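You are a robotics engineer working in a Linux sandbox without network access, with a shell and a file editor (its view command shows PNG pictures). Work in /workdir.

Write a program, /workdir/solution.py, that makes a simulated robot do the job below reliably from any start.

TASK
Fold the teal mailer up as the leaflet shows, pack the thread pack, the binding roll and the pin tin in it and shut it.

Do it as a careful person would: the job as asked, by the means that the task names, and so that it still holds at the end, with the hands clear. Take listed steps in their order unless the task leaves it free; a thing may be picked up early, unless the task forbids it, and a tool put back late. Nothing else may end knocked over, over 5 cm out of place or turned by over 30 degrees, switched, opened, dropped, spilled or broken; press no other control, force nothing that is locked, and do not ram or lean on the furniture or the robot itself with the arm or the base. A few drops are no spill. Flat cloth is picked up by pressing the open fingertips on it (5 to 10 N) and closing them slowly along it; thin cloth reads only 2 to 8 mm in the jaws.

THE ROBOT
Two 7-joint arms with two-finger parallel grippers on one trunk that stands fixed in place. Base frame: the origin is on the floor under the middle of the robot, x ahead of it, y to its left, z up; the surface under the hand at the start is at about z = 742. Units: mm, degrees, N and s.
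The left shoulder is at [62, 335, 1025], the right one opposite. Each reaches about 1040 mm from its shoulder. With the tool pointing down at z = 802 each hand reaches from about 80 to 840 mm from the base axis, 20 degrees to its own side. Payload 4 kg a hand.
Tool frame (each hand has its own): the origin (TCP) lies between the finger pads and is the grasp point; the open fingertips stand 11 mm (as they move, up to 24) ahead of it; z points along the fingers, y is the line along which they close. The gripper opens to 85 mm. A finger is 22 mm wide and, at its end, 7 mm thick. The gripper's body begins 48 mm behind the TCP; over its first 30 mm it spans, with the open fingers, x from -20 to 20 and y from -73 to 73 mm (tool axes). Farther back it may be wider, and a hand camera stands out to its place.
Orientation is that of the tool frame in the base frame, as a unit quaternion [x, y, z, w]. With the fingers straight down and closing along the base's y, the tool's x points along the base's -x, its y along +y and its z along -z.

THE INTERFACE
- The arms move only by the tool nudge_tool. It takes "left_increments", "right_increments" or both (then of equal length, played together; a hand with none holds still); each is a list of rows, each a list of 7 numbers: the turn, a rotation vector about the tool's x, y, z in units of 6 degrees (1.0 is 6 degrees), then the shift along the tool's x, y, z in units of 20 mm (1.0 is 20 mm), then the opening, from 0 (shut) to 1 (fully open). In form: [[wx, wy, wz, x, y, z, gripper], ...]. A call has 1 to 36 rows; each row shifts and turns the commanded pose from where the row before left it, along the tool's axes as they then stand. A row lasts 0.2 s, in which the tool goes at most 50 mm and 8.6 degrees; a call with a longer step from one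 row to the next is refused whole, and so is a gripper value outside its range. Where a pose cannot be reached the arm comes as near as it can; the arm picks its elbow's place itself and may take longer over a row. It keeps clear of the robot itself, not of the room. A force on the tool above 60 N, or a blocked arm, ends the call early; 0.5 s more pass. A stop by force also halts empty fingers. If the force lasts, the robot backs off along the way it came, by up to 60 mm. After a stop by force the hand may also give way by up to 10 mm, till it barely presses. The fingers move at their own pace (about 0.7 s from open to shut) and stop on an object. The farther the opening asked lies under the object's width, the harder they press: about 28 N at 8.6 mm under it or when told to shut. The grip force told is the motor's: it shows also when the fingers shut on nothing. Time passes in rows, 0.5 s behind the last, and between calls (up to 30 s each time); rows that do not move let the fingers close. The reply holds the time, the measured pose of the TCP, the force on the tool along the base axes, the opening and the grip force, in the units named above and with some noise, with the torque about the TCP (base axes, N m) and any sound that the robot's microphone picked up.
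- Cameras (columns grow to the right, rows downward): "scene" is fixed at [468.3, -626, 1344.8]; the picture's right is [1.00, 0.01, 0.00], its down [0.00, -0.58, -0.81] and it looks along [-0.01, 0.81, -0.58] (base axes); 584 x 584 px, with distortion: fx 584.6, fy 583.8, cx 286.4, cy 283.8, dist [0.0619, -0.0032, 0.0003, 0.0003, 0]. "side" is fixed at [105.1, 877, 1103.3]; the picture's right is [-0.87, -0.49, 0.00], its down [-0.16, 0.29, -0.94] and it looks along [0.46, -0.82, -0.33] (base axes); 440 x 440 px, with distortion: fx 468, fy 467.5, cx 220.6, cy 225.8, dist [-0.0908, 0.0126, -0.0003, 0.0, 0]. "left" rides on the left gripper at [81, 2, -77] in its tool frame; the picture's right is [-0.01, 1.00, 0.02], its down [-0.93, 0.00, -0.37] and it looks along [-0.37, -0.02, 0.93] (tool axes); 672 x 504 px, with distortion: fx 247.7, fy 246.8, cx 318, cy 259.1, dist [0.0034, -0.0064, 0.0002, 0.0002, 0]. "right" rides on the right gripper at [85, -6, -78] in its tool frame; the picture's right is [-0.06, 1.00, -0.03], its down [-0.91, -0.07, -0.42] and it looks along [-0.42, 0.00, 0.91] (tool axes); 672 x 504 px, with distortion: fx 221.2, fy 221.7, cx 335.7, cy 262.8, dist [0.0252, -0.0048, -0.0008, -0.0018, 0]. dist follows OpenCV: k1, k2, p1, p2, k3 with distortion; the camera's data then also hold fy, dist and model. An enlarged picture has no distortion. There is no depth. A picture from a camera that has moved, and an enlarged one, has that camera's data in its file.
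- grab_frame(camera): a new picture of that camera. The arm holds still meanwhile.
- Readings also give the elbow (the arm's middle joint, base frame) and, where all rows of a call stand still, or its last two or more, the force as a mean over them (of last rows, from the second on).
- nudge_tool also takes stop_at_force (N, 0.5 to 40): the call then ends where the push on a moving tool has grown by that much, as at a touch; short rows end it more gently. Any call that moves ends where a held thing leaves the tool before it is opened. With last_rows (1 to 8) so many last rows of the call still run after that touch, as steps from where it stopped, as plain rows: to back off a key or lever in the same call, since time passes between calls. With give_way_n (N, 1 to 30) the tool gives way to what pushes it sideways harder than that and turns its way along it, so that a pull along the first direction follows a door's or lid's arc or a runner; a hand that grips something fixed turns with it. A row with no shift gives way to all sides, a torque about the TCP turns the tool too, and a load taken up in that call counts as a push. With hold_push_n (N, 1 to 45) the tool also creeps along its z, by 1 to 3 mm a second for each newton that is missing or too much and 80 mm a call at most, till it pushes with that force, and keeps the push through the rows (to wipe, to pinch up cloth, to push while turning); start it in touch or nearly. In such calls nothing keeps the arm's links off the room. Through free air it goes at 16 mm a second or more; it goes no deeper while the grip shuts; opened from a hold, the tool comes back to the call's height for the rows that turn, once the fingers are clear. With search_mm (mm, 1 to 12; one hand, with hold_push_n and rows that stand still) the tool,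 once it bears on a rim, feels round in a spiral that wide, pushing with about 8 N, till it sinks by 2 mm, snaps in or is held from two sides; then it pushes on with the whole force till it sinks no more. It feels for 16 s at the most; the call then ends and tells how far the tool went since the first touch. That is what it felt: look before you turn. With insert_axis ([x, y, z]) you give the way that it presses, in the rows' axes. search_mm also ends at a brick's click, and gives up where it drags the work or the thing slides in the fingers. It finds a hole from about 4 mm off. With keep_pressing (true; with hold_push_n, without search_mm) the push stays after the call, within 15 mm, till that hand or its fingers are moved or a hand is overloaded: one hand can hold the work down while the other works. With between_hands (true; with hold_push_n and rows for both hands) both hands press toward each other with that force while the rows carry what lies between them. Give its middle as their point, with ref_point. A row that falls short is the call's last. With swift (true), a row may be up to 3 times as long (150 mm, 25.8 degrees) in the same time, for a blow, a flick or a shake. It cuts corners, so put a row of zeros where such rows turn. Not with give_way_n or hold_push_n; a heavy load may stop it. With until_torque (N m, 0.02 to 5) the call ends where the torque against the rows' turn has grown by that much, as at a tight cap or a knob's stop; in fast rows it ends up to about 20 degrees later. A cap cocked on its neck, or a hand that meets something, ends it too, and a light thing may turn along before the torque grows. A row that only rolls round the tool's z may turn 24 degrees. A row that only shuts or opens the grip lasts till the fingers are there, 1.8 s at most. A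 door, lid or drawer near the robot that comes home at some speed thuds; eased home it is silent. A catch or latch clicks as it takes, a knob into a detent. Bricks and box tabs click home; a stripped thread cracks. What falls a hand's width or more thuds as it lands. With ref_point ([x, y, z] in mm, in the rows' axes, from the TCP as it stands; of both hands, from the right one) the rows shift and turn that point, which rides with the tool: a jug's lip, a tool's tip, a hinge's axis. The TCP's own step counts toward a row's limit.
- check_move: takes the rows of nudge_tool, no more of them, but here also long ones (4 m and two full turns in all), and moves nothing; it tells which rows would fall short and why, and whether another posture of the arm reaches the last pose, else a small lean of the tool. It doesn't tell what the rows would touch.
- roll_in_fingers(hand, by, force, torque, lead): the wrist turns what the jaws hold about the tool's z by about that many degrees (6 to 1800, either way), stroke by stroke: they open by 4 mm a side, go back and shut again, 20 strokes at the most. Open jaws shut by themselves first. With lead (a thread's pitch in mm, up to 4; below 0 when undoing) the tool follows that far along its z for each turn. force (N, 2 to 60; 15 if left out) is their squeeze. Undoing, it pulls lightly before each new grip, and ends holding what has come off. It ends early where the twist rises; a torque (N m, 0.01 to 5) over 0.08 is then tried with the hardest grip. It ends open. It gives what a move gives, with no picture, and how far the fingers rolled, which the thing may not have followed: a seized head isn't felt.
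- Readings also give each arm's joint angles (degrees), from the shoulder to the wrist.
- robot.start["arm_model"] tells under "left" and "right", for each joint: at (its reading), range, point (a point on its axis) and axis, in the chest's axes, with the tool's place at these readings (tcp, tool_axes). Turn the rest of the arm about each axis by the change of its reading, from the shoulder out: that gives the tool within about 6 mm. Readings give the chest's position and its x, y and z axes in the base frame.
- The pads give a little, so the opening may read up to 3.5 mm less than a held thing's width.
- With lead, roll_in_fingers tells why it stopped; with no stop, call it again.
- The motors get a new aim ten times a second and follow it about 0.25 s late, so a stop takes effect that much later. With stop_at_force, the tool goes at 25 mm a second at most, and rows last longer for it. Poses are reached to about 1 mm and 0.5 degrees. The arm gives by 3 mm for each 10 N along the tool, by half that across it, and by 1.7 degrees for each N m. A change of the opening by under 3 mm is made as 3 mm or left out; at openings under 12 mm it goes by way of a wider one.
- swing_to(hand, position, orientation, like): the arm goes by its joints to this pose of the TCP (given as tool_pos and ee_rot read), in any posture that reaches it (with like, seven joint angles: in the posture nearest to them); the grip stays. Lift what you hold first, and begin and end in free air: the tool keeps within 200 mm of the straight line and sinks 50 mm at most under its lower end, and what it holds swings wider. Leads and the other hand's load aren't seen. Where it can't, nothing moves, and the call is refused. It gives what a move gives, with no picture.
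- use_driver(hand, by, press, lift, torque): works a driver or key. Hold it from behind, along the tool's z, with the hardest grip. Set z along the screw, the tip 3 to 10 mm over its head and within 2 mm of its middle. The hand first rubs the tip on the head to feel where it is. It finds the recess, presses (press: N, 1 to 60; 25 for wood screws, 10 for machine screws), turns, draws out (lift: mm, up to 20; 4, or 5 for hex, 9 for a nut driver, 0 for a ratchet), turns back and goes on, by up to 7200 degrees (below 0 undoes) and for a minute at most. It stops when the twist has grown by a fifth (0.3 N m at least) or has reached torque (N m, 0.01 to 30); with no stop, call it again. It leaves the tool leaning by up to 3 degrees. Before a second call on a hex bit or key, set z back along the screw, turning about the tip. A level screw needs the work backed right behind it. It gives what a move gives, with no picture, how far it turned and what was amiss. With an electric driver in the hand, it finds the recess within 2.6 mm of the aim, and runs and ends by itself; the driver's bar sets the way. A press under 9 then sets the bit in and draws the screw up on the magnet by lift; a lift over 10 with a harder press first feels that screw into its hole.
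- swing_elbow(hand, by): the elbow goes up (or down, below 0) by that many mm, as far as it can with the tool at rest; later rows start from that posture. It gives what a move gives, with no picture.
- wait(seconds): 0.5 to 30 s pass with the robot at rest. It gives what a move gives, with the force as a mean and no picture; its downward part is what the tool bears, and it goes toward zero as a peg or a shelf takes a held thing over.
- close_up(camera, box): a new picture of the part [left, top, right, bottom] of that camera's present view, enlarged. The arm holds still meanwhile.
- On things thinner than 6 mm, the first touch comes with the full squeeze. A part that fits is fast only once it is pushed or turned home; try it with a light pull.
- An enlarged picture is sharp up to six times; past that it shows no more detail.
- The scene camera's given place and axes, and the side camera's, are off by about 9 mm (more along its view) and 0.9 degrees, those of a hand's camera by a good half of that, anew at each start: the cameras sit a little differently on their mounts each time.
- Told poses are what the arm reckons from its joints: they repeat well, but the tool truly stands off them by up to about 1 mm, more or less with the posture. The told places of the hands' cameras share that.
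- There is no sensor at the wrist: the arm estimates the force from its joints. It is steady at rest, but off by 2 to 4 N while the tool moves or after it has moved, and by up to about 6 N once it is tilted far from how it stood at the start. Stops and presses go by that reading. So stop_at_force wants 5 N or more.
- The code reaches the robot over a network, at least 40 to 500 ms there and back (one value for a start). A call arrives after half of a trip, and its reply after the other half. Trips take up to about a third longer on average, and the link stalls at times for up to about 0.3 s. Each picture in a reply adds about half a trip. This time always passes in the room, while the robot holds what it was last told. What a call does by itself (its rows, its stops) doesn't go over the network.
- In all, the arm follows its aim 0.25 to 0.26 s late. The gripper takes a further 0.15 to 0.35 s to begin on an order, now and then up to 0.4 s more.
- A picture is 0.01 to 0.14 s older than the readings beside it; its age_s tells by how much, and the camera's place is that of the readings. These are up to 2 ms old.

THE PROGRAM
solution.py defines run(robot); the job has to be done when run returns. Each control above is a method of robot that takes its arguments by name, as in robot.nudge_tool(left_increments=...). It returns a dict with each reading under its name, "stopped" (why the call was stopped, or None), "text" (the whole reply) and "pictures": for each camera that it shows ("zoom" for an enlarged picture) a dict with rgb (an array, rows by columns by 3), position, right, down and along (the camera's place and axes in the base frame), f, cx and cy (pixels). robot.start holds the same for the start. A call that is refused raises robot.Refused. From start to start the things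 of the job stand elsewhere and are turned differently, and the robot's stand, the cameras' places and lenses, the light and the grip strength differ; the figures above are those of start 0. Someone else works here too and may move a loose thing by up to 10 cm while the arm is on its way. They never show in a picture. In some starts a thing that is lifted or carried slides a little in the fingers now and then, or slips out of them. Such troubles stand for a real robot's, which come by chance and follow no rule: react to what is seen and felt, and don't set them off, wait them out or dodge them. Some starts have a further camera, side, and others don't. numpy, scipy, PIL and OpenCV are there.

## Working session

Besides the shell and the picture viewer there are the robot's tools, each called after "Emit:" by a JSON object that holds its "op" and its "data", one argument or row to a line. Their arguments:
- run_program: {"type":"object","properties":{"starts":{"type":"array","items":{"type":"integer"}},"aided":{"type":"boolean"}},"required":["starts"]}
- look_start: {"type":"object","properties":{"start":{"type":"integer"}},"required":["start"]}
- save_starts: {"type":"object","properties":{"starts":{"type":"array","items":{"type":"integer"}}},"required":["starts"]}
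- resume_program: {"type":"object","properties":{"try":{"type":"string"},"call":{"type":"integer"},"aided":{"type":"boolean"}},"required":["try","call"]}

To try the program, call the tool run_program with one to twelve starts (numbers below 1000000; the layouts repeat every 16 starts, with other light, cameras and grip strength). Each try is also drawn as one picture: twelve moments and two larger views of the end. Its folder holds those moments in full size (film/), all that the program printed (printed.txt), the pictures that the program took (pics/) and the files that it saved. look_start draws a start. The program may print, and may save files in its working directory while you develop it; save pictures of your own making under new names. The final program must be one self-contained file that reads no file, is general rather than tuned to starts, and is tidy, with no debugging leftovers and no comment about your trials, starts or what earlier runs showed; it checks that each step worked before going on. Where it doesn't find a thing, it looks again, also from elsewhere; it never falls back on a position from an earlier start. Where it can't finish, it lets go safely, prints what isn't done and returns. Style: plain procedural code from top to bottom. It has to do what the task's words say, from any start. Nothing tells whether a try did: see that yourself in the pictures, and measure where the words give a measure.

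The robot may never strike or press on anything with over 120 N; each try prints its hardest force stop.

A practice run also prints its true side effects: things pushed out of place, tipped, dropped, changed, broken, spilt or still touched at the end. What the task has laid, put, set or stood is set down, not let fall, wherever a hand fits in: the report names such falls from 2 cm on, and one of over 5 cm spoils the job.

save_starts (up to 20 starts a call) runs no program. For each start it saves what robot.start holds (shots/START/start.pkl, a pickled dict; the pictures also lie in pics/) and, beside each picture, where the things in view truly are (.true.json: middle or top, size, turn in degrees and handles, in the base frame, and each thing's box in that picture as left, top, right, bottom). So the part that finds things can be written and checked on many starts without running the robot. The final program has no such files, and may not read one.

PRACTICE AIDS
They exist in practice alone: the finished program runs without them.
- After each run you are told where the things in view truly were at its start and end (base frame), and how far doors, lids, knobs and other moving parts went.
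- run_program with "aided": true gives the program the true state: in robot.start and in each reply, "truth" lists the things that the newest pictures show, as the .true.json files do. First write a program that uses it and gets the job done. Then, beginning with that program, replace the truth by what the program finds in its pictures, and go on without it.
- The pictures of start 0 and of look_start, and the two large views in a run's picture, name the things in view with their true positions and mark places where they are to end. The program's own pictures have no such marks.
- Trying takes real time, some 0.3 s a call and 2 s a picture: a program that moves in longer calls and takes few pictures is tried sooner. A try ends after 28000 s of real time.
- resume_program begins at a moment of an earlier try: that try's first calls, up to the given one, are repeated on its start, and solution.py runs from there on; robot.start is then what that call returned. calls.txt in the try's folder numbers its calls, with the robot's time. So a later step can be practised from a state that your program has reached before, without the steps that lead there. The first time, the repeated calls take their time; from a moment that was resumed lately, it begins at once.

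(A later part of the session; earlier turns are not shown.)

Emit:
{"op": "run_program", "data": {
  "starts": [1009,1010,1015,1016,1017,1018,1021,1022,1024,1027,1028,1029]
}}

```text
start 1009: the program ran to its end; ended at 781 s after 462 calls; force stops 0; side effects: none; picture: runs/055_start1009/film.png
truly, at the start (base frame, mm): teal mailer middle [460.0, 225.0, 751.0], turned -78.0 degrees; thread pack middle [643.0, -171.0, 768.0], turned -175.0 degrees; teal mailer inside top [464.0, 225.0, 753.0], turned -78.0 degrees; binding roll middle [655.0, -231.0, 768.0], turned 104.0 degrees; pin tin middle [641.0, -81.0, 763.0], turned -148.0 degrees; teal mailer back wall middle [547.0, 242.0, 751.0], turned to -0.0 degrees (shut 90.0, open 0.0); teal mailer left outer wall middle [434.0, 350.0, 751.0], turned to -0.0 degrees (shut 90.0, open 0.0); teal mailer left back ear middle [521.0, 361.0, 751.0], turned to 0.0 degrees (shut 90.0, open 0.0); teal mailer front wall middle [373.0, 207.0, 751.0], turned to -0.0 degrees (shut 90.0, open 0.0); teal mailer left wall top middle [428.0, 382.0, 751.0], turned to 0.0 degrees (shut 90.0, open 0.0); teal mailer left front ear middle [350.0, 326.0, 751.0], turned to -0.0 degrees (shut 90.0, open 0.0); teal mailer lid middle [632.0, 260.0, 751.0], turned to -0.0 degrees (shut 90.0, open 0.0); teal mailer right outer wall middle [485.0, 99.0, 751.0], turned to -0.0 degrees (shut 90.0, open 0.0); teal mailer right back ear middle [570.0, 123.0, 751.0], turned to 0.0 degrees (shut 90.0, open 0.0); teal mailer left inner wall middle [421.0, 414.0, 751.0], turned to 0.0 degrees (shut 90.0, open 0.0); teal mailer left lid wing middle [611.0, 366.0, 751.0], turned to 0.0 degrees (shut 90.0, open 0.0)
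truly, at the end (base frame, mm): teal mailer middle [445.0, 220.0, 751.0], turned -79.0 degrees; thread pack middle [438.0, 275.0, 767.0], turned -169.0 degrees; teal mailer inside top [448.0, 221.0, 753.0], turned -79.0 degrees; binding roll middle [437.0, 219.0, 767.0], turned 95.0 degrees; pin tin middle [458.0, 169.0, 763.0], turned -170.0 degrees; teal mailer left wall top middle [427.0, 314.0, 811.0], turned to 82.7 degrees (shut 90.0, open 0.0); teal mailer right wall top middle [462.0, 127.0, 811.0], turned to 84.5 degrees (shut 90.0, open 0.0); teal mailer right front ear middle [430.0, 121.0, 780.0], turned to 89.5 degrees (shut 90.0, open 0.0); teal mailer left outer wall middle [426.0, 317.0, 781.0], turned to 89.6 degrees (shut 90.0, open 0.0); teal mailer left back ear middle [459.0, 320.0, 779.0], turned to 89.5 degrees (shut 90.0, open 0.0); teal mailer right outer wall middle [463.0, 124.0, 781.0], turned to 89.6 degrees (shut 90.0, open 0.0); teal mailer left inner wall middle [428.0, 310.0, 782.0], turned to 96.5 degrees (shut 90.0, open 0.0); teal mailer left lid wing middle [429.0, 306.0, 786.0], turned to 89.0 degrees (shut 90.0, open 0.0); teal mailer right lid wing middle [461.0, 135.0, 786.0], turned to 89.0 degrees (shut 90.0, open 0.0); teal mailer right inner wall middle [462.0, 131.0, 782.0], turned to 94.8 degrees (shut 90.0, open 0.0); teal mailer left front ear middle [394.0, 308.0, 780.0], turned to 89.5 degrees (shut 90.0, open 0.0)
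truly, parts that move: teal mailer back wall turns from 90 (shut) to 0 (open) degrees: -0 at the start, -0 to 140.9 on the way, 90.8 at the end; teal mailer left outer wall turns from 90 (shut) to 0 (open) degrees: -0 at the start, -0 to 90.5 on the way, 89.6 at the end; teal mailer left back ear turns from 90 (shut) to 0 (open) degrees: 0 at the start, -5.9 to 168.6 on the way, 89.5 at the end; teal mailer front wall turns from 90 (shut) to 0 (open) degrees: -0 at the start, -0 to 141.1 on the way, 89.3 at the end; teal mailer left wall top turns from 90 (shut) to 0 (open) degrees: 0 at the start, 0 to 90.1 on the way, 82.7 at the end; teal mailer left front ear turns from 90 (shut) to 0 (open) degrees: -0 at the start, -1.1 to 167.2 on the way, 89.5 at the end; teal mailer lid turns from 90 (shut) to 0 (open) degrees: -0 at the start, -1.8 to 91.5 on the way, 91.5 at the end; teal mailer right outer wall turns from 90 (shut) to 0 (open) degrees: -0 at the start, -0 to 90.4 on the way, 89.6 at the end
Trying again: a finger met something beside the thread pack
The mailer is folded, packed and shut.

start 1010: the program ran to its end; ended at 678 s after 393 calls; force stops 0; side effects: none; picture: runs/055_start1010/film.png
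truly, at the start (base frame, mm): teal mailer middle [508.0, 198.0, 750.0], turned -62.0 degrees; thread pack middle [717.0, -111.0, 767.0], turned 3.0 degrees; teal mailer inside top [511.0, 200.0, 751.0], turned -62.0 degrees; binding roll middle [669.0, -43.0, 768.0], turned 106.0 degrees; pin tin middle [739.0, -194.0, 762.0], turned -176.0 degrees; teal mailer front wall middle [430.0, 157.0, 750.0], turned to 0.0 degrees (shut 90.0, open 0.0); teal mailer back wall middle [586.0, 240.0, 750.0], turned to -0.0 degrees (shut 90.0, open 0.0); teal mailer left outer wall middle [447.0, 311.0, 750.0], turned to -0.0 degrees (shut 90.0, open 0.0); teal mailer right outer wall middle [568.0, 85.0, 750.0], turned to -0.0 degrees (shut 90.0, open 0.0); teal mailer left front ear middle [374.0, 264.0, 750.0], turned to -0.0 degrees (shut 90.0, open 0.0); teal mailer left back ear middle [527.0, 346.0, 750.0], turned to 0.0 degrees (shut 90.0, open 0.0); teal mailer right front ear middle [488.0, 50.0, 750.0], turned to -0.0 degrees (shut 90.0, open 0.0); teal mailer right back ear middle [642.0, 133.0, 750.0], turned to 0.0 degrees (shut 90.0, open 0.0); teal mailer left wall top middle [432.0, 340.0, 750.0], turned to 0.0 degrees (shut 90.0, open 0.0); teal mailer right wall top middle [584.0, 56.0, 750.0], turned to 0.0 degrees (shut 90.0, open 0.0); teal mailer lid middle [662.0, 281.0, 750.0], turned to -0.0 degrees (shut 90.0, open 0.0)
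truly, at the end (base frame, mm): teal mailer middle [447.0, 221.0, 750.0], turned -78.0 degrees; thread pack middle [439.0, 277.0, 766.0], turned 12.0 degrees; teal mailer inside top [451.0, 222.0, 751.0], turned -78.0 degrees; binding roll middle [438.0, 221.0, 767.0], turned 81.0 degrees; pin tin middle [459.0, 169.0, 762.0], turned -169.0 degrees; teal mailer left wall top middle [427.0, 314.0, 809.0], turned to 80.7 degrees (shut 90.0, open 0.0); teal mailer right wall top middle [466.0, 128.0, 809.0], turned to 85.5 degrees (shut 90.0, open 0.0); teal mailer right front ear middle [433.0, 121.0, 778.0], turned to 89.5 degrees (shut 90.0, open 0.0); teal mailer left outer wall middle [427.0, 318.0, 779.0], turned to 89.6 degrees (shut 90.0, open 0.0); teal mailer left back ear middle [459.0, 321.0, 777.0], turned to 89.5 degrees (shut 90.0, open 0.0); teal mailer right outer wall middle [466.0, 125.0, 779.0], turned to 89.5 degrees (shut 90.0, open 0.0); teal mailer left inner wall middle [428.0, 311.0, 781.0], turned to 98.5 degrees (shut 90.0, open 0.0); teal mailer left lid wing middle [429.0, 307.0, 785.0], turned to 89.0 degrees (shut 90.0, open 0.0); teal mailer right lid wing middle [465.0, 136.0, 785.0], turned to 89.0 degrees (shut 90.0, open 0.0); teal mailer right inner wall middle [465.0, 132.0, 780.0], turned to 93.8 degrees (shut 90.0, open 0.0); teal mailer left front ear middle [395.0, 308.0, 778.0], turned to 89.5 degrees (shut 90.0, open 0.0)
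truly, parts that move: teal mailer front wall turns from 90 (shut) to 0 (open) degrees: 0 at the start, 0 to 141.9 on the way, 89.3 at the end; teal mailer back wall turns from 90 (shut) to 0 (open) degrees: -0 at the start, -0.1 to 141.2 on the way, 90.9 at the end; teal mailer left outer wall turns from 90 (shut) to 0 (open) degrees: -0 at the start, -0 to 90.4 on the way, 89.6 at the end; teal mailer right outer wall turns from 90 (shut) to 0 (open) degrees: -0 at the start, -0 to 90.4 on the way, 89.5 at the end; teal mailer left front ear turns from 90 (shut) to 0 (open) degrees: -0 at the start, -1.9 to 167.9 on the way, 89.5 at the end; teal mailer left back ear turns from 90 (shut) to 0 (open) degrees: 0 at the start, -6.4 to 168.1 on the way, 89.5 at the end; teal mailer right front ear turns from 90 (shut) to 0 (open) degrees: -0 at the start, -7 to 167.2 on the way, 89.5 at the end; teal mailer right back ear turns from 90 (shut) to 0 (open) degrees: 0 at the start, -6.4 to 168.7 on the way, 89.5 at the end
The mailer is folded, packed and shut.

start 1015: the program ran to its end; ended at 732 s after 435 calls; force stops 0; side effects: none; picture: runs/055_start1015/film.png
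truly, at the start (base frame, mm): teal mailer middle [410.0, 214.0, 743.0], turned -68.0 degrees; thread pack middle [445.0, -199.0, 760.0], turned 147.0 degrees; teal mailer inside top [414.0, 216.0, 745.0], turned -68.0 degrees; binding roll middle [556.0, -164.0, 762.0], turned 24.0 degrees; pin tin middle [350.0, -173.0, 756.0], turned -118.0 degrees; teal mailer back wall middle [493.0, 247.0, 743.0], turned to -0.0 degrees (shut 90.0, open 0.0); teal mailer right back ear middle [536.0, 134.0, 743.0], turned to 0.0 degrees (shut 90.0, open 0.0); teal mailer lid middle [573.0, 279.0, 743.0], turned to -0.0 degrees (shut 90.0, open 0.0); teal mailer right lid wing middle [614.0, 178.0, 743.0], turned to 0.0 degrees (shut 90.0, open 0.0); teal mailer right outer wall middle [457.0, 95.0, 743.0], turned to -0.0 degrees (shut 90.0, open 0.0); teal mailer right wall top middle [470.0, 65.0, 743.0], turned to 0.0 degrees (shut 90.0, open 0.0); order tray middle [452.0, -179.0, 748.0], turned -87.0 degrees; teal mailer left back ear middle [446.0, 359.0, 743.0], turned to 0.0 degrees (shut 90.0, open 0.0); teal mailer left lid wing middle [534.0, 380.0, 743.0], turned to 0.0 degrees (shut 90.0, open 0.0); teal mailer front wall middle [328.0, 182.0, 743.0], turned to 0.0 degrees (shut 90.0, open 0.0); teal mailer right inner wall middle [482.0, 35.0, 743.0], turned to 0.0 degrees (shut 90.0, open 0.0)
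truly, at the end (base frame, mm): teal mailer middle [437.0, 219.0, 743.0], turned -79.0 degrees; thread pack middle [433.0, 273.0, 758.0], turned -169.0 degrees; teal mailer inside top [441.0, 220.0, 745.0], turned -79.0 degrees; binding roll middle [431.0, 215.0, 761.0], turned -32.0 degrees; pin tin middle [452.0, 166.0, 755.0], turned 10.0 degrees; teal mailer left wall top middle [418.0, 313.0, 803.0], turned to 86.0 degrees (shut 90.0, open 0.0); teal mailer right wall top middle [455.0, 126.0, 803.0], turned to 83.3 degrees (shut 90.0, open 0.0); teal mailer left outer wall middle [418.0, 316.0, 773.0], turned to 89.5 degrees (shut 90.0, open 0.0); teal mailer right front ear middle [423.0, 120.0, 772.0], turned to 89.5 degrees (shut 90.0, open 0.0); teal mailer left back ear middle [450.0, 319.0, 771.0], turned to 89.5 degrees (shut 90.0, open 0.0); teal mailer left lid wing middle [420.0, 305.0, 778.0], turned to 89.6 degrees (shut 90.0, open 0.0); teal mailer left inner wall middle [419.0, 309.0, 774.0], turned to 93.3 degrees (shut 90.0, open 0.0); teal mailer right outer wall middle [456.0, 123.0, 773.0], turned to 89.6 degrees (shut 90.0, open 0.0); teal mailer right inner wall middle [454.0, 130.0, 774.0], turned to 95.9 degrees (shut 90.0, open 0.0); teal mailer left front ear middle [386.0, 306.0, 772.0], turned to 89.5 degrees (shut 90.0, open 0.0); teal mailer right lid wing middle [454.0, 135.0, 778.0], turned to 92.6 degrees (shut 90.0, open 0.0)
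truly, parts that move: teal mailer back wall turns from 90 (shut) to 0 (open) degrees: -0 at the start, -0 to 141.7 on the way, 90.8 at the end; teal mailer right back ear turns from 90 (shut) to 0 (open) degrees: 0 at the start, -6.8 to 169.2 on the way, 89.5 at the end; teal mailer lid turns from 90 (shut) to 0 (open) degrees: -0 at the start, -2.3 to 91.5 on the way, 91.5 at the end; teal mailer right lid wing turns from 90 (shut) to 0 (open) degrees: 0 at the start, -0.6 to 169.1 on the way, 92.6 at the end; teal mailer right outer wall turns from 90 (shut) to 0 (open) degrees: -0 at the start, -0 to 90.4 on the way, 89.6 at the end; teal mailer right wall top turns from 90 (shut) to 0 (open) degrees: 0 at the start, -0.2 to 99.4 on the way, 83.3 at the end; teal mailer left back ear turns from 90 (shut) to 0 (open) degrees: 0 at the start, -6.8 to 166.5 on the way, 89.5 at the end; teal mailer left lid wing turns from 90 (shut) to 0 (open) degrees: 0 at the start, 0 to 170.4 on the way, 89.6 at the end
The mailer is folded, packed and shut.

start 1016: the program ran to its end; ended at 696 s after 397 calls; force stops 0; side effects: none; picture: runs/055_start1016/film.png
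truly, at the start (base frame, mm): teal mailer middle [464.0, 245.0, 736.0], turned -113.0 degrees; thread pack middle [501.0, -150.0, 752.0], turned -41.0 degrees; teal mailer inside top [467.0, 243.0, 738.0], turned -113.0 degrees; binding roll middle [543.0, -82.0, 754.0], turned 30.0 degrees; pin tin middle [462.0, -234.0, 749.0], turned -32.0 degrees; order tray middle [499.0, -159.0, 741.0], turned -22.0 degrees; teal mailer front wall middle [382.0, 279.0, 736.0], turned to 0.0 degrees (shut 90.0, open 0.0); teal mailer left outer wall middle [513.0, 363.0, 736.0], turned to -0.0 degrees (shut 90.0, open 0.0); teal mailer left front ear middle [430.0, 390.0, 736.0], turned to -0.0 degrees (shut 90.0, open 0.0); teal mailer back wall middle [545.0, 211.0, 736.0], turned to -0.0 degrees (shut 90.0, open 0.0); teal mailer left wall top middle [525.0, 393.0, 736.0], turned to 0.0 degrees (shut 90.0, open 0.0); teal mailer left back ear middle [591.0, 323.0, 736.0], turned to 0.0 degrees (shut 90.0, open 0.0); teal mailer left inner wall middle [538.0, 423.0, 736.0], turned to 0.0 degrees (shut 90.0, open 0.0); teal mailer right outer wall middle [414.0, 127.0, 736.0], turned to -0.0 degrees (shut 90.0, open 0.0); teal mailer right front ear middle [337.0, 167.0, 736.0], turned to -0.0 degrees (shut 90.0, open 0.0); teal mailer right inner wall middle [389.0, 67.0, 736.0], turned to 0.0 degrees (shut 90.0, open 0.0)
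truly, at the end (base frame, mm): teal mailer middle [420.0, 252.0, 736.0], turned -76.0 degrees; thread pack middle [412.0, 307.0, 751.0], turned 15.0 degrees; teal mailer inside top [423.0, 253.0, 738.0], turned -76.0 degrees; binding roll middle [413.0, 251.0, 753.0], turned 7.0 degrees; pin tin middle [437.0, 201.0, 748.0], turned 14.0 degrees; teal mailer left wall top middle [396.0, 344.0, 795.0], turned to 84.3 degrees (shut 90.0, open 0.0); teal mailer right wall top middle [443.0, 160.0, 795.0], turned to 85.5 degrees (shut 90.0, open 0.0); teal mailer right front ear middle [411.0, 152.0, 765.0], turned to 89.5 degrees (shut 90.0, open 0.0); teal mailer left outer wall middle [396.0, 347.0, 766.0], turned to 89.6 degrees (shut 90.0, open 0.0); teal mailer left back ear middle [428.0, 352.0, 764.0], turned to 89.5 degrees (shut 90.0, open 0.0); teal mailer right outer wall middle [444.0, 156.0, 766.0], turned to 89.5 degrees (shut 90.0, open 0.0); teal mailer left lid wing middle [399.0, 337.0, 771.0], turned to 89.0 degrees (shut 90.0, open 0.0); teal mailer left inner wall middle [397.0, 341.0, 767.0], turned to 95.0 degrees (shut 90.0, open 0.0); teal mailer right lid wing middle [441.0, 167.0, 771.0], turned to 89.0 degrees (shut 90.0, open 0.0); teal mailer right inner wall middle [442.0, 163.0, 767.0], turned to 93.8 degrees (shut 90.0, open 0.0); teal mailer left front ear middle [364.0, 336.0, 765.0], turned to 89.5 degrees (shut 90.0, open 0.0)
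truly, parts that move: teal mailer front wall turns from 90 (shut) to 0 (open) degrees: 0 at the start, 0 to 140.9 on the way, 89.2 at the end; teal mailer left outer wall turns from 90 (shut) to 0 (open) degrees: -0 at the start, -0 to 90.5 on the way, 89.6 at the end; teal mailer left front ear turns from 90 (shut) to 0 (open) degrees: -0 at the start, -1.1 to 167.2 on the way, 89.5 at the end; teal mailer back wall turns from 90 (shut) to 0 (open) degrees: -0 at the start, -0.2 to 141.7 on the way, 91.1 at the end; teal mailer left wall top turns from 90 (shut) to 0 (open) degrees: 0 at the start, 0 to 99 on the way, 84.3 at the end; teal mailer left back ear turns from 90 (shut) to 0 (open) degrees: 0 at the start, -6.7 to 166.4 on the way, 89.5 at the end; teal mailer left inner wall turns from 90 (shut) to 0 (open) degrees: 0 at the start, 0 to 109.2 on the way, 95 at the end; teal mailer right outer wall turns from 90 (shut) to 0 (open) degrees: -0 at the start, -0 to 90.4 on the way, 89.5 at the end
The mailer is folded, packed and shut.

start 1017: the program ran to its end; ended at 724 s after 395 calls; force stops 0; side effects: none; picture: runs/055_start1017/film.png
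truly, at the start (base frame, mm): teal mailer middle [437.0, 127.0, 735.0], turned -90.0 degrees; thread pack middle [554.0, -288.0, 750.0], turned -147.0 degrees; teal mailer inside top [441.0, 127.0, 737.0], turned -90.0 degrees; binding roll middle [571.0, -364.0, 752.0], turned -133.0 degrees; pin tin middle [522.0, -218.0, 748.0], turned -62.0 degrees; teal mailer back wall middle [526.0, 128.0, 735.0], turned to -0.0 degrees (shut 90.0, open 0.0); order tray middle [567.0, -289.0, 740.0], turned -164.0 degrees; teal mailer right outer wall middle [437.0, -1.0, 735.0], turned to -0.0 degrees (shut 90.0, open 0.0); teal mailer front wall middle [349.0, 127.0, 735.0], turned to 0.0 degrees (shut 90.0, open 0.0); teal mailer right back ear middle [524.0, 7.0, 735.0], turned to 0.0 degrees (shut 90.0, open 0.0); teal mailer right wall top middle [437.0, -34.0, 735.0], turned to 0.0 degrees (shut 90.0, open 0.0); teal mailer right front ear middle [350.0, 6.0, 735.0], turned to -0.0 degrees (shut 90.0, open 0.0); teal mailer left outer wall middle [437.0, 255.0, 735.0], turned to -0.0 degrees (shut 90.0, open 0.0); teal mailer lid middle [612.0, 128.0, 735.0], turned to -0.0 degrees (shut 90.0, open 0.0); teal mailer left back ear middle [524.0, 249.0, 735.0], turned to 0.0 degrees (shut 90.0, open 0.0); teal mailer right inner wall middle [437.0, -66.0, 735.0], turned to 0.0 degrees (shut 90.0, open 0.0)
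truly, at the end (base frame, mm): teal mailer middle [433.0, 216.0, 735.0], turned -78.0 degrees; thread pack middle [426.0, 269.0, 750.0], turned 12.0 degrees; teal mailer inside top [437.0, 217.0, 737.0], turned -78.0 degrees; binding roll middle [426.0, 210.0, 751.0], turned -129.0 degrees; pin tin middle [448.0, 163.0, 747.0], turned 12.0 degrees; teal mailer left wall top middle [413.0, 309.0, 795.0], turned to 85.6 degrees (shut 90.0, open 0.0); teal mailer right wall top middle [452.0, 123.0, 795.0], turned to 85.4 degrees (shut 90.0, open 0.0); teal mailer right front ear middle [420.0, 116.0, 764.0], turned to 89.5 degrees (shut 90.0, open 0.0); teal mailer left outer wall middle [412.0, 312.0, 765.0], turned to 89.5 degrees (shut 90.0, open 0.0); teal mailer left back ear middle [445.0, 316.0, 763.0], turned to 89.5 degrees (shut 90.0, open 0.0); teal mailer right outer wall middle [453.0, 120.0, 765.0], turned to 89.5 degrees (shut 90.0, open 0.0); teal mailer left lid wing middle [415.0, 302.0, 770.0], turned to 89.0 degrees (shut 90.0, open 0.0); teal mailer left inner wall middle [414.0, 305.0, 766.0], turned to 93.7 degrees (shut 90.0, open 0.0); teal mailer right lid wing middle [451.0, 131.0, 770.0], turned to 89.0 degrees (shut 90.0, open 0.0); teal mailer right inner wall middle [452.0, 127.0, 766.0], turned to 93.8 degrees (shut 90.0, open 0.0); teal mailer left front ear middle [380.0, 302.0, 764.0], turned to 89.5 degrees (shut 90.0, open 0.0)
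truly, parts that move: teal mailer back wall turns from 90 (shut) to 0 (open) degrees: -0 at the start, -0 to 141.2 on the way, 90.8 at the end; teal mailer right outer wall turns from 90 (shut) to 0 (open) degrees: -0 at the start, -0 to 90.4 on the way, 89.5 at the end; teal mailer front wall turns from 90 (shut) to 0 (open) degrees: 0 at the start, 0 to 142.7 on the way, 89.3 at the end; teal mailer right back ear turns from 90 (shut) to 0 (open) degrees: 0 at the start, -6.4 to 169.7 on the way, 89.5 at the end; teal mailer right wall top turns from 90 (shut) to 0 (open) degrees: 0 at the start, -0.3 to 99.4 on the way, 85.4 at the end; teal mailer right front ear turns from 90 (shut) to 0 (open) degrees: -0 at the start, -10 to 167.4 on the way, 89.5 at the end; teal mailer left outer wall turns from 90 (shut) to 0 (open) degrees: -0 at the start, -0 to 90.5 on the way, 89.5 at the end; teal mailer lid turns from 90 (shut) to 0 (open) degrees: -0 at the start, -2 to 91.5 on the way, 91.5 at the end
The mailer is folded, packed and shut.

start 1018: the program ran to its end; ended at 886 s after 417 calls; force stops 0; side effects: none; picture: runs/055_start1018/film.png
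truly, at the start (base frame, mm): teal mailer middle [413.0, 226.0, 743.0], turned -99.0 degrees; thread pack middle [560.0, -183.0, 759.0], turned 26.0 degrees; teal mailer inside top [417.0, 226.0, 744.0], turned -99.0 degrees; binding roll middle [567.0, -251.0, 759.0], turned -147.0 degrees; pin tin middle [572.0, -58.0, 756.0], turned 1.0 degrees; order tray middle [566.0, -155.0, 747.0], turned -175.0 degrees; teal mailer back wall middle [501.0, 212.0, 743.0], turned to -0.0 degrees (shut 90.0, open 0.0); teal mailer lid middle [587.0, 199.0, 743.0], turned to -0.0 degrees (shut 90.0, open 0.0); teal mailer left back ear middle [519.0, 332.0, 743.0], turned to 0.0 degrees (shut 90.0, open 0.0); teal mailer right back ear middle [481.0, 93.0, 743.0], turned to 0.0 degrees (shut 90.0, open 0.0); teal mailer left lid wing middle [605.0, 306.0, 743.0], turned to 0.0 degrees (shut 90.0, open 0.0); teal mailer left outer wall middle [434.0, 353.0, 743.0], turned to -0.0 degrees (shut 90.0, open 0.0); teal mailer right lid wing middle [571.0, 91.0, 743.0], turned to 0.0 degrees (shut 90.0, open 0.0); teal mailer right outer wall middle [393.0, 100.0, 743.0], turned to -0.0 degrees (shut 90.0, open 0.0); teal mailer front wall middle [326.0, 240.0, 743.0], turned to 0.0 degrees (shut 90.0, open 0.0); teal mailer left wall top middle [439.0, 385.0, 743.0], turned to 0.0 degrees (shut 90.0, open 0.0)
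truly, at the end (base frame, mm): teal mailer middle [413.0, 259.0, 743.0], turned -78.0 degrees; thread pack middle [407.0, 314.0, 758.0], turned 12.0 degrees; teal mailer inside top [417.0, 259.0, 744.0], turned -78.0 degrees; binding roll middle [407.0, 257.0, 759.0], turned -155.0 degrees; pin tin middle [429.0, 205.0, 755.0], turned 11.0 degrees; teal mailer left wall top middle [393.0, 352.0, 802.0], turned to 81.1 degrees (shut 90.0, open 0.0); teal mailer right wall top middle [432.0, 165.0, 802.0], turned to 91.3 degrees (shut 90.0, open 0.0); teal mailer right front ear middle [400.0, 159.0, 771.0], turned to 89.5 degrees (shut 90.0, open 0.0); teal mailer left outer wall middle [392.0, 355.0, 772.0], turned to 89.6 degrees (shut 90.0, open 0.0); teal mailer right outer wall middle [433.0, 162.0, 772.0], turned to 89.5 degrees (shut 90.0, open 0.0); teal mailer left back ear middle [425.0, 358.0, 770.0], turned to 89.5 degrees (shut 90.0, open 0.0); teal mailer left inner wall middle [394.0, 348.0, 774.0], turned to 98.1 degrees (shut 90.0, open 0.0); teal mailer left lid wing middle [395.0, 344.0, 778.0], turned to 89.0 degrees (shut 90.0, open 0.0); teal mailer right lid wing middle [431.0, 173.0, 777.0], turned to 89.7 degrees (shut 90.0, open 0.0); teal mailer right inner wall middle [432.0, 169.0, 772.0], turned to 88.0 degrees (shut 90.0, open 0.0); teal mailer left front ear middle [361.0, 345.0, 771.0], turned to 89.5 degrees (shut 90.0, open 0.0)
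truly, parts that move: teal mailer back wall turns from 90 (shut) to 0 (open) degrees: -0 at the start, -0 to 141.2 on the way, 91 at the end; teal mailer lid turns from 90 (shut) to 0 (open) degrees: -0 at the start, -1.9 to 91.3 on the way, 91.3 at the end; teal mailer left back ear turns from 90 (shut) to 0 (open) degrees: 0 at the start, -6.3 to 166.1 on the way, 89.5 at the end; teal mailer right back ear turns from 90 (shut) to 0 (open) degrees: 0 at the start, -6.3 to 168.9 on the way, 89.5 at the end; teal mailer left lid wing turns from 90 (shut) to 0 (open) degrees: 0 at the start, 0 to 166.2 on the way, 89 at the end; teal mailer left outer wall turns from 90 (shut) to 0 (open) degrees: -0 at the start, -0 to 90.4 on the way, 89.6 at the end; teal mailer right lid wing turns from 90 (shut) to 0 (open) degrees: 0 at the start, -0.2 to 166.8 on the way, 89.7 at the end; teal mailer right outer wall turns from 90 (shut) to 0 (open) degrees: -0 at the start, -0 to 90.4 on the way, 89.5 at the end
The mailer is folded, packed and shut.

start 1021: the program ran to its end; ended at 681 s after 411 calls; force stops 0; side effects: none; picture: runs/055_start1021/film.png
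truly, at the start (base frame, mm): teal mailer middle [420.0, 277.0, 751.0], turned -85.0 degrees; thread pack middle [429.0, -182.0, 768.0], turned 173.0 degrees; teal mailer inside top [424.0, 277.0, 752.0], turned -85.0 degrees; binding roll middle [412.0, -84.0, 769.0], turned 24.0 degrees; pin tin middle [415.0, -257.0, 764.0], turned -63.0 degrees; order tray middle [419.0, -176.0, 756.0], turned 4.0 degrees; teal mailer back wall middle [509.0, 285.0, 751.0], turned to -0.0 degrees (shut 90.0, open 0.0); teal mailer left outer wall middle [408.0, 404.0, 751.0], turned to -0.0 degrees (shut 90.0, open 0.0); teal mailer left back ear middle [496.0, 406.0, 751.0], turned to 0.0 degrees (shut 90.0, open 0.0); teal mailer right inner wall middle [439.0, 84.0, 751.0], turned to 0.0 degrees (shut 90.0, open 0.0); teal mailer front wall middle [332.0, 268.0, 751.0], turned to 0.0 degrees (shut 90.0, open 0.0); teal mailer left wall top middle [405.0, 437.0, 751.0], turned to 0.0 degrees (shut 90.0, open 0.0); teal mailer left front ear middle [322.0, 389.0, 751.0], turned to -0.0 degrees (shut 90.0, open 0.0); teal mailer lid middle [595.0, 293.0, 751.0], turned to -0.0 degrees (shut 90.0, open 0.0); teal mailer left inner wall middle [402.0, 469.0, 751.0], turned to 0.0 degrees (shut 90.0, open 0.0); teal mailer right outer wall middle [432.0, 149.0, 751.0], turned to -0.0 degrees (shut 90.0, open 0.0)
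truly, at the end (base frame, mm): teal mailer middle [428.0, 222.0, 751.0], turned -78.0 degrees; thread pack middle [421.0, 277.0, 767.0], turned -167.0 degrees; teal mailer inside top [431.0, 223.0, 752.0], turned -78.0 degrees; binding roll middle [420.0, 220.0, 768.0], turned -10.0 degrees; pin tin middle [443.0, 170.0, 763.0], turned 12.0 degrees; teal mailer left wall top middle [407.0, 315.0, 810.0], turned to 86.1 degrees (shut 90.0, open 0.0); teal mailer right wall top middle [448.0, 129.0, 810.0], turned to 84.5 degrees (shut 90.0, open 0.0); teal mailer right front ear middle [415.0, 122.0, 780.0], turned to 89.5 degrees (shut 90.0, open 0.0); teal mailer left outer wall middle [407.0, 318.0, 781.0], turned to 89.5 degrees (shut 90.0, open 0.0); teal mailer left back ear middle [439.0, 322.0, 779.0], turned to 89.5 degrees (shut 90.0, open 0.0); teal mailer right outer wall middle [448.0, 126.0, 781.0], turned to 89.6 degrees (shut 90.0, open 0.0); teal mailer left inner wall middle [408.0, 311.0, 781.0], turned to 93.1 degrees (shut 90.0, open 0.0); teal mailer left lid wing middle [409.0, 307.0, 786.0], turned to 90.0 degrees (shut 90.0, open 0.0); teal mailer right inner wall middle [447.0, 132.0, 782.0], turned to 94.8 degrees (shut 90.0, open 0.0); teal mailer right lid wing middle [446.0, 139.0, 786.0], turned to 94.7 degrees (shut 90.0, open 0.0); teal mailer left front ear middle [375.0, 308.0, 780.0], turned to 89.5 degrees (shut 90.0, open 0.0)
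truly, parts that move: teal mailer back wall turns from 90 (shut) to 0 (open) degrees: -0 at the start, -0 to 141.5 on the way, 91 at the end; teal mailer left outer wall turns from 90 (shut) to 0 (open) degrees: -0 at the start, -0 to 90.6 on the way, 89.5 at the end; teal mailer left back ear turns from 90 (shut) to 0 (open) degrees: 0 at the start, -6.6 to 166.8 on the way, 89.5 at the end; teal mailer right inner wall turns from 90 (shut) to 0 (open) degrees: 0 at the start, 0 to 107.6 on the way, 94.8 at the end; teal mailer front wall turns from 90 (shut) to 0 (open) degrees: 0 at the start, 0 to 143.4 on the way, 89.3 at the end; teal mailer left wall top turns from 90 (shut) to 0 (open) degrees: 0 at the start, 0 to 98.1 on the way, 86.1 at the end; teal mailer left front ear turns from 90 (shut) to 0 (open) degrees: -0 at the start, -2.2 to 168.4 on the way, 89.5 at the end; teal mailer lid turns from 90 (shut) to 0 (open) degrees: -0 at the start, -1.8 to 91.3 on the way, 91.3 at the end
The mailer is folded, packed and shut.

start 1022: the program ran to its end; ended at 706 s after 415 calls; force stops 0; side effects: none; picture: runs/055_start1022/film.png
truly, at the start (base frame, mm): teal mailer middle [429.0, 46.0, 751.0], turned -58.0 degrees; thread pack middle [541.0, -284.0, 766.0], turned -114.0 degrees; teal mailer inside top [432.0, 48.0, 752.0], turned -58.0 degrees; binding roll middle [474.0, -287.0, 769.0], turned 25.0 degrees; pin tin middle [629.0, -303.0, 763.0], turned -27.0 degrees; order tray middle [549.0, -275.0, 755.0], turned 83.0 degrees; teal mailer back wall middle [504.0, 93.0, 751.0], turned to -0.0 degrees (shut 90.0, open 0.0); teal mailer lid middle [578.0, 139.0, 751.0], turned to -0.0 degrees (shut 90.0, open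 0.0); teal mailer right back ear middle [567.0, -11.0, 751.0], turned to 0.0 degrees (shut 90.0, open 0.0); teal mailer right lid wing middle [636.0, 47.0, 751.0], turned to 0.0 degrees (shut 90.0, open 0.0); teal mailer right outer wall middle [496.0, -63.0, 751.0], turned to -0.0 degrees (shut 90.0, open 0.0); teal mailer right inner wall middle [531.0, -118.0, 751.0], turned to 0.0 degrees (shut 90.0, open 0.0); teal mailer right front ear middle [419.0, -103.0, 751.0], turned to -0.0 degrees (shut 90.0, open 0.0); mailer leaflet middle [811.0, 93.0, 882.0], turned -96.0 degrees; teal mailer tuck flap middle [648.0, 183.0, 751.0], turned to -0.0 degrees (shut 90.0, open 0.0); teal mailer left back ear middle [439.0, 195.0, 751.0], turned to 0.0 degrees (shut 90.0, open 0.0)
truly, at the end (base frame, mm): teal mailer middle [437.0, 216.0, 751.0], turned -78.0 degrees; thread pack middle [434.0, 274.0, 766.0], turned 12.0 degrees; teal mailer inside top [441.0, 217.0, 752.0], turned -78.0 degrees; binding roll middle [429.0, 217.0, 768.0], turned 20.0 degrees; pin tin middle [455.0, 165.0, 762.0], turned 11.0 degrees; teal mailer left wall top middle [418.0, 310.0, 810.0], turned to 81.7 degrees (shut 90.0, open 0.0); teal mailer right wall top middle [457.0, 123.0, 810.0], turned to 82.8 degrees (shut 90.0, open 0.0); teal mailer right front ear middle [424.0, 117.0, 779.0], turned to 89.5 degrees (shut 90.0, open 0.0); teal mailer left outer wall middle [418.0, 313.0, 781.0], turned to 89.6 degrees (shut 90.0, open 0.0); teal mailer left back ear middle [450.0, 316.0, 779.0], turned to 89.5 degrees (shut 90.0, open 0.0); teal mailer right outer wall middle [457.0, 120.0, 781.0], turned to 89.6 degrees (shut 90.0, open 0.0); teal mailer left inner wall middle [419.0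, 306.0, 782.0], turned to 97.5 degrees (shut 90.0, open 0.0); teal mailer left lid wing middle [420.0, 302.0, 786.0], turned to 89.2 degrees (shut 90.0, open 0.0); teal mailer right inner wall middle [456.0, 127.0, 782.0], turned to 96.5 degrees (shut 90.0, open 0.0); teal mailer right lid wing middle [455.0, 132.0, 786.0], turned to 91.7 degrees (shut 90.0, open 0.0); teal mailer left front ear middle [386.0, 303.0, 779.0], turned to 89.5 degrees (shut 90.0, open 0.0)
truly, parts that move: teal mailer back wall turns from 90 (shut) to 0 (open) degrees: -0 at the start, -0 to 141.8 on the way, 90.8 at the end; teal mailer lid turns from 90 (shut) to 0 (open) degrees: -0 at the start, -1.6 to 91.5 on the way, 91.5 at the end; teal mailer right back ear turns from 90 (shut) to 0 (open) degrees: 0 at the start, -7 to 167.3 on the way, 89.5 at the end; teal mailer right lid wing turns from 90 (shut) to 0 (open) degrees: 0 at the start, 0 to 168.8 on the way, 91.7 at the end; teal mailer right outer wall turns from 90 (shut) to 0 (open) degrees: -0 at the start, -0 to 90.4 on the way, 89.6 at the end; teal mailer right inner wall turns from 90 (shut) to 0 (open) degrees: 0 at the start, 0 to 109 on the way, 96.5 at the end; teal mailer right front ear turns from 90 (shut) to 0 (open) degrees: -0 at the start, -12.1 to 169.5 on the way, 89.5 at the end; teal mailer tuck flap turns from 90 (shut) to 0 (open) degrees: -0 at the start, -0.9 to 112.2 on the way, 88 at the end
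The mailer is folded, packed and shut.

start 1024: the program ran to its end; ended at 653 s after 338 calls; force stops 0; side effects: none; picture: runs/055_start1024/film.png
truly, at the start (base frame, mm): teal mailer middle [373.0, 242.0, 744.0], turned -93.0 degrees; thread pack middle [588.0, -123.0, 760.0], turned -33.0 degrees; teal mailer inside top [377.0, 242.0, 745.0], turned -93.0 degrees; binding roll middle [605.0, -203.0, 760.0], turned 21.0 degrees; pin tin middle [566.0, -18.0, 757.0], turned -5.0 degrees; teal mailer back wall middle [462.0, 237.0, 744.0], turned to -0.0 degrees (shut 90.0, open 0.0); teal mailer lid middle [548.0, 232.0, 744.0], turned to -0.0 degrees (shut 90.0, open 0.0); teal mailer right lid wing middle [543.0, 123.0, 744.0], turned to 0.0 degrees (shut 90.0, open 0.0); teal mailer right back ear middle [453.0, 116.0, 744.0], turned to 0.0 degrees (shut 90.0, open 0.0); teal mailer left lid wing middle [556.0, 340.0, 744.0], turned to 0.0 degrees (shut 90.0, open 0.0); teal mailer left back ear middle [468.0, 358.0, 744.0], turned to 0.0 degrees (shut 90.0, open 0.0); teal mailer tuck flap middle [632.0, 227.0, 744.0], turned to -0.0 degrees (shut 90.0, open 0.0); teal mailer right outer wall middle [366.0, 114.0, 744.0], turned to -0.0 degrees (shut 90.0, open 0.0); teal mailer left outer wall middle [381.0, 370.0, 744.0], turned to -0.0 degrees (shut 90.0, open 0.0); order tray middle [596.0, -107.0, 748.0], turned -162.0 degrees; teal mailer right wall top middle [364.0, 82.0, 744.0], turned to 0.0 degrees (shut 90.0, open 0.0)
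truly, at the end (base frame, mm): teal mailer middle [390.0, 214.0, 744.0], turned -79.0 degrees; thread pack middle [588.0, -123.0, 760.0], turned -33.0 degrees; teal mailer inside top [394.0, 215.0, 745.0], turned -79.0 degrees; binding roll middle [605.0, -203.0, 760.0], turned 21.0 degrees; pin tin middle [566.0, -18.0, 757.0], turned -5.0 degrees; teal mailer left lid wing middle [477.0, 341.0, 850.0], turned to 9.3 degrees (shut 90.0, open 0.0); teal mailer left inner wall middle [368.0, 328.0, 817.0], turned to 58.8 degrees (shut 90.0, open 0.0); teal mailer left wall top middle [364.0, 347.0, 794.0], turned to 24.0 degrees (shut 90.0, open 0.0); teal mailer right inner wall middle [426.0, 24.0, 744.0], turned to 0.2 degrees (shut 90.0, open 0.0); teal mailer right lid wing middle [521.0, 129.0, 848.0], turned to 0.9 degrees (shut 90.0, open 0.0); teal mailer right front ear middle [367.0, 103.0, 778.0], turned to 68.9 degrees (shut 90.0, open 0.0); teal mailer left back ear middle [419.0, 318.0, 781.0], turned to 86.8 degrees (shut 90.0, open 0.0); teal mailer right wall top middle [420.0, 56.0, 744.0], turned to 0.3 degrees (shut 90.0, open 0.0); teal mailer left outer wall middle [368.0, 329.0, 767.0], turned to 51.9 degrees (shut 90.0, open 0.0); teal mailer right back ear middle [459.0, 121.0, 780.0], turned to 68.4 degrees (shut 90.0, open 0.0); teal mailer right outer wall middle [414.0, 88.0, 744.0], turned to 0.2 degrees (shut 90.0, open 0.0)
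truly, parts that move: teal mailer back wall turns from 90 (shut) to 0 (open) degrees: -0 at the start, -0 to 141.8 on the way, 63 at the end; teal mailer lid turns from 90 (shut) to 0 (open) degrees: -0 at the start, -0.9 to 6.1 on the way, -0.9 at the end; teal mailer right lid wing turns from 90 (shut) to 0 (open) degrees: 0 at the start, 0 to 1.1 on the way, 0.9 at the end; teal mailer right back ear turns from 90 (shut) to 0 (open) degrees: 0 at the start, -6.8 to 167 on the way, 68.4 at the end; teal mailer left lid wing turns from 90 (shut) to 0 (open) degrees: 0 at the start, 0 to 11.4 on the way, 9.3 at the end; teal mailer left back ear turns from 90 (shut) to 0 (open) degrees: 0 at the start, -6.8 to 169.1 on the way, 86.8 at the end; teal mailer tuck flap turns from 90 (shut) to 0 (open) degrees: -0 at the start, -0 to -0 on the way, -0 at the end; teal mailer right outer wall turns from 90 (shut) to 0 (open) degrees: -0 at the start, -0 to 7.2 on the way, 0.2 at the end
Trying again: the inner wall does not close up
Trying again: the inner wall does not close up
Trying again: the inner wall does not roll in
Trying again: the inner wall does not close up
Trying again: the inner wall does not close up
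Stopped: it did not hold after 5 tries. Not done: fold the left side, press the left tabs home, fold the right side, press the right tabs home, pack the pin tin, pack the thread pack, pack the binding roll, fold the right wing, fold the left wing, fold the tuck flap, shut the lid, press the lid home.

start 1027: the program ran to its end; ended at 850 s after 488 calls; force stops 0; side effects: none; picture: runs/055_start1027/film.png
truly, at the start (base frame, mm): teal mailer middle [364.0, 142.0, 748.0], turned -98.0 degrees; thread pack middle [386.0, -296.0, 763.0], turned 17.0 degrees; teal mailer inside top [368.0, 141.0, 749.0], turned -98.0 degrees; binding roll middle [375.0, -198.0, 766.0], turned -148.0 degrees; pin tin middle [390.0, -376.0, 760.0], turned -9.0 degrees; teal mailer back wall middle [452.0, 129.0, 748.0], turned to -0.0 degrees (shut 90.0, open 0.0); teal mailer right back ear middle [434.0, 10.0, 748.0], turned to 0.0 degrees (shut 90.0, open 0.0); order tray middle [396.0, -271.0, 752.0], turned 2.0 degrees; teal mailer lid middle [538.0, 117.0, 748.0], turned to -0.0 degrees (shut 90.0, open 0.0); teal mailer right lid wing middle [524.0, 9.0, 748.0], turned to 0.0 degrees (shut 90.0, open 0.0); teal mailer right outer wall middle [346.0, 15.0, 748.0], turned to -0.0 degrees (shut 90.0, open 0.0); teal mailer right wall top middle [342.0, -18.0, 748.0], turned to 0.0 degrees (shut 90.0, open 0.0); teal mailer tuck flap middle [621.0, 105.0, 748.0], turned to -0.0 degrees (shut 90.0, open 0.0); teal mailer right inner wall middle [337.0, -50.0, 748.0], turned to 0.0 degrees (shut 90.0, open 0.0); teal mailer left back ear middle [468.0, 249.0, 748.0], turned to 0.0 degrees (shut 90.0, open 0.0); teal mailer left lid wing middle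 [555.0, 225.0, 748.0], turned to 0.0 degrees (shut 90.0, open 0.0)
truly, at the end (base frame, mm): teal mailer middle [442.0, 221.0, 748.0], turned -77.0 degrees; thread pack middle [433.0, 275.0, 762.0], turned -166.0 degrees; teal mailer inside top [446.0, 222.0, 749.0], turned -77.0 degrees; binding roll middle [437.0, 218.0, 765.0], turned -168.0 degrees; pin tin middle [458.0, 167.0, 759.0], turned 13.0 degrees; teal mailer left wall top middle [420.0, 314.0, 807.0], turned to 86.0 degrees (shut 90.0, open 0.0); teal mailer right wall top middle [464.0, 129.0, 807.0], turned to 83.8 degrees (shut 90.0, open 0.0); teal mailer right front ear middle [432.0, 121.0, 776.0], turned to 89.5 degrees (shut 90.0, open 0.0); teal mailer left outer wall middle [419.0, 317.0, 778.0], turned to 89.5 degrees (shut 90.0, open 0.0); teal mailer left back ear middle [452.0, 321.0, 776.0], turned to 89.5 degrees (shut 90.0, open 0.0); teal mailer left inner wall middle [421.0, 310.0, 778.0], turned to 93.3 degrees (shut 90.0, open 0.0); teal mailer left lid wing middle [423.0, 305.0, 783.0], turned to 92.0 degrees (shut 90.0, open 0.0); teal mailer right outer wall middle [465.0, 125.0, 778.0], turned to 89.6 degrees (shut 90.0, open 0.0); teal mailer right lid wing middle [463.0, 136.0, 783.0], turned to 89.0 degrees (shut 90.0, open 0.0); teal mailer right inner wall middle [464.0, 132.0, 779.0], turned to 95.4 degrees (shut 90.0, open 0.0); teal mailer left front ear middle [388.0, 306.0, 776.0], turned to 89.5 degrees (shut 90.0, open 0.0)
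truly, parts that move: teal mailer back wall turns from 90 (shut) to 0 (open) degrees: -0 at the start, -0 to 141.3 on the way, 90.8 at the end; teal mailer right back ear turns from 90 (shut) to 0 (open) degrees: 0 at the start, -6.4 to 169.9 on the way, 89.5 at the end; teal mailer lid turns from 90 (shut) to 0 (open) degrees: -0 at the start, -1.6 to 91.5 on the way, 91.5 at the end; teal mailer right lid wing turns from 90 (shut) to 0 (open) degrees: 0 at the start, -0.6 to 164.4 on the way, 89 at the end; teal mailer right outer wall turns from 90 (shut) to 0 (open) degrees: -0 at the start, -0 to 90.4 on the way, 89.6 at the end; teal mailer right wall top turns from 90 (shut) to 0 (open) degrees: 0 at the start, -0.3 to 99.5 on the way, 83.8 at the end; teal mailer tuck flap turns from 90 (shut) to 0 (open) degrees: -0 at the start, -0.5 to 108.6 on the way, 88 at the end; teal mailer right inner wall turns from 90 (shut) to 0 (open) degrees: 0 at the start, 0 to 109.8 on the way, 95.4 at the end
Trying again: the inner wall does not close up
Trying again: the thread pack is no longer where it was
The mailer is folded, packed and shut.

start 1028: the program ran to its end; ended at 857 s after 429 calls; force stops 0; side effects: none; picture: runs/055_start1028/film.png
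truly, at the start (base frame, mm): teal mailer middle [395.0, 230.0, 749.0], turned -90.0 degrees; thread pack middle [518.0, -163.0, 765.0], turned 132.0 degrees; teal mailer inside top [399.0, 230.0, 751.0], turned -90.0 degrees; binding roll middle [540.0, -265.0, 766.0], turned 70.0 degrees; pin tin middle [510.0, -61.0, 761.0], turned -174.0 degrees; teal mailer back wall middle [483.0, 231.0, 749.0], turned to -0.0 degrees (shut 90.0, open 0.0); order tray middle [530.0, -163.0, 754.0], turned -166.0 degrees; teal mailer left back ear middle [481.0, 352.0, 749.0], turned to 0.0 degrees (shut 90.0, open 0.0); teal mailer lid middle [570.0, 232.0, 749.0], turned to -0.0 degrees (shut 90.0, open 0.0); teal mailer left outer wall middle [394.0, 358.0, 749.0], turned to -0.0 degrees (shut 90.0, open 0.0); teal mailer left lid wing middle [570.0, 340.0, 749.0], turned to 0.0 degrees (shut 90.0, open 0.0); teal mailer right inner wall middle [396.0, 37.0, 749.0], turned to 0.0 degrees (shut 90.0, open 0.0); teal mailer left wall top middle [394.0, 391.0, 749.0], turned to 0.0 degrees (shut 90.0, open 0.0); teal mailer right back ear middle [483.0, 110.0, 749.0], turned to 0.0 degrees (shut 90.0, open 0.0); teal mailer front wall middle [306.0, 230.0, 749.0], turned to -0.0 degrees (shut 90.0, open 0.0); teal mailer left inner wall middle [393.0, 424.0, 749.0], turned to 0.0 degrees (shut 90.0, open 0.0)
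truly, at the end (base frame, mm): teal mailer middle [432.0, 222.0, 749.0], turned -78.0 degrees; thread pack middle [426.0, 278.0, 764.0], turned -168.0 degrees; teal mailer inside top [436.0, 223.0, 751.0], turned -78.0 degrees; binding roll middle [425.0, 221.0, 765.0], turned 63.0 degrees; pin tin middle [448.0, 170.0, 760.0], turned -169.0 degrees; teal mailer left wall top middle [413.0, 316.0, 808.0], turned to 86.1 degrees (shut 90.0, open 0.0); teal mailer right wall top middle [451.0, 129.0, 808.0], turned to 86.9 degrees (shut 90.0, open 0.0); teal mailer right front ear middle [419.0, 123.0, 778.0], turned to 89.5 degrees (shut 90.0, open 0.0); teal mailer left outer wall middle [412.0, 319.0, 779.0], turned to 89.5 degrees (shut 90.0, open 0.0); teal mailer left back ear middle [445.0, 322.0, 777.0], turned to 89.5 degrees (shut 90.0, open 0.0); teal mailer right outer wall middle [452.0, 126.0, 779.0], turned to 89.5 degrees (shut 90.0, open 0.0); teal mailer left lid wing middle [415.0, 308.0, 784.0], turned to 89.0 degrees (shut 90.0, open 0.0); teal mailer left inner wall middle [414.0, 312.0, 780.0], turned to 93.2 degrees (shut 90.0, open 0.0); teal mailer right lid wing middle [450.0, 137.0, 784.0], turned to 89.0 degrees (shut 90.0, open 0.0); teal mailer right inner wall middle [451.0, 133.0, 779.0], turned to 92.4 degrees (shut 90.0, open 0.0); teal mailer left front ear middle [380.0, 309.0, 778.0], turned to 89.5 degrees (shut 90.0, open 0.0)
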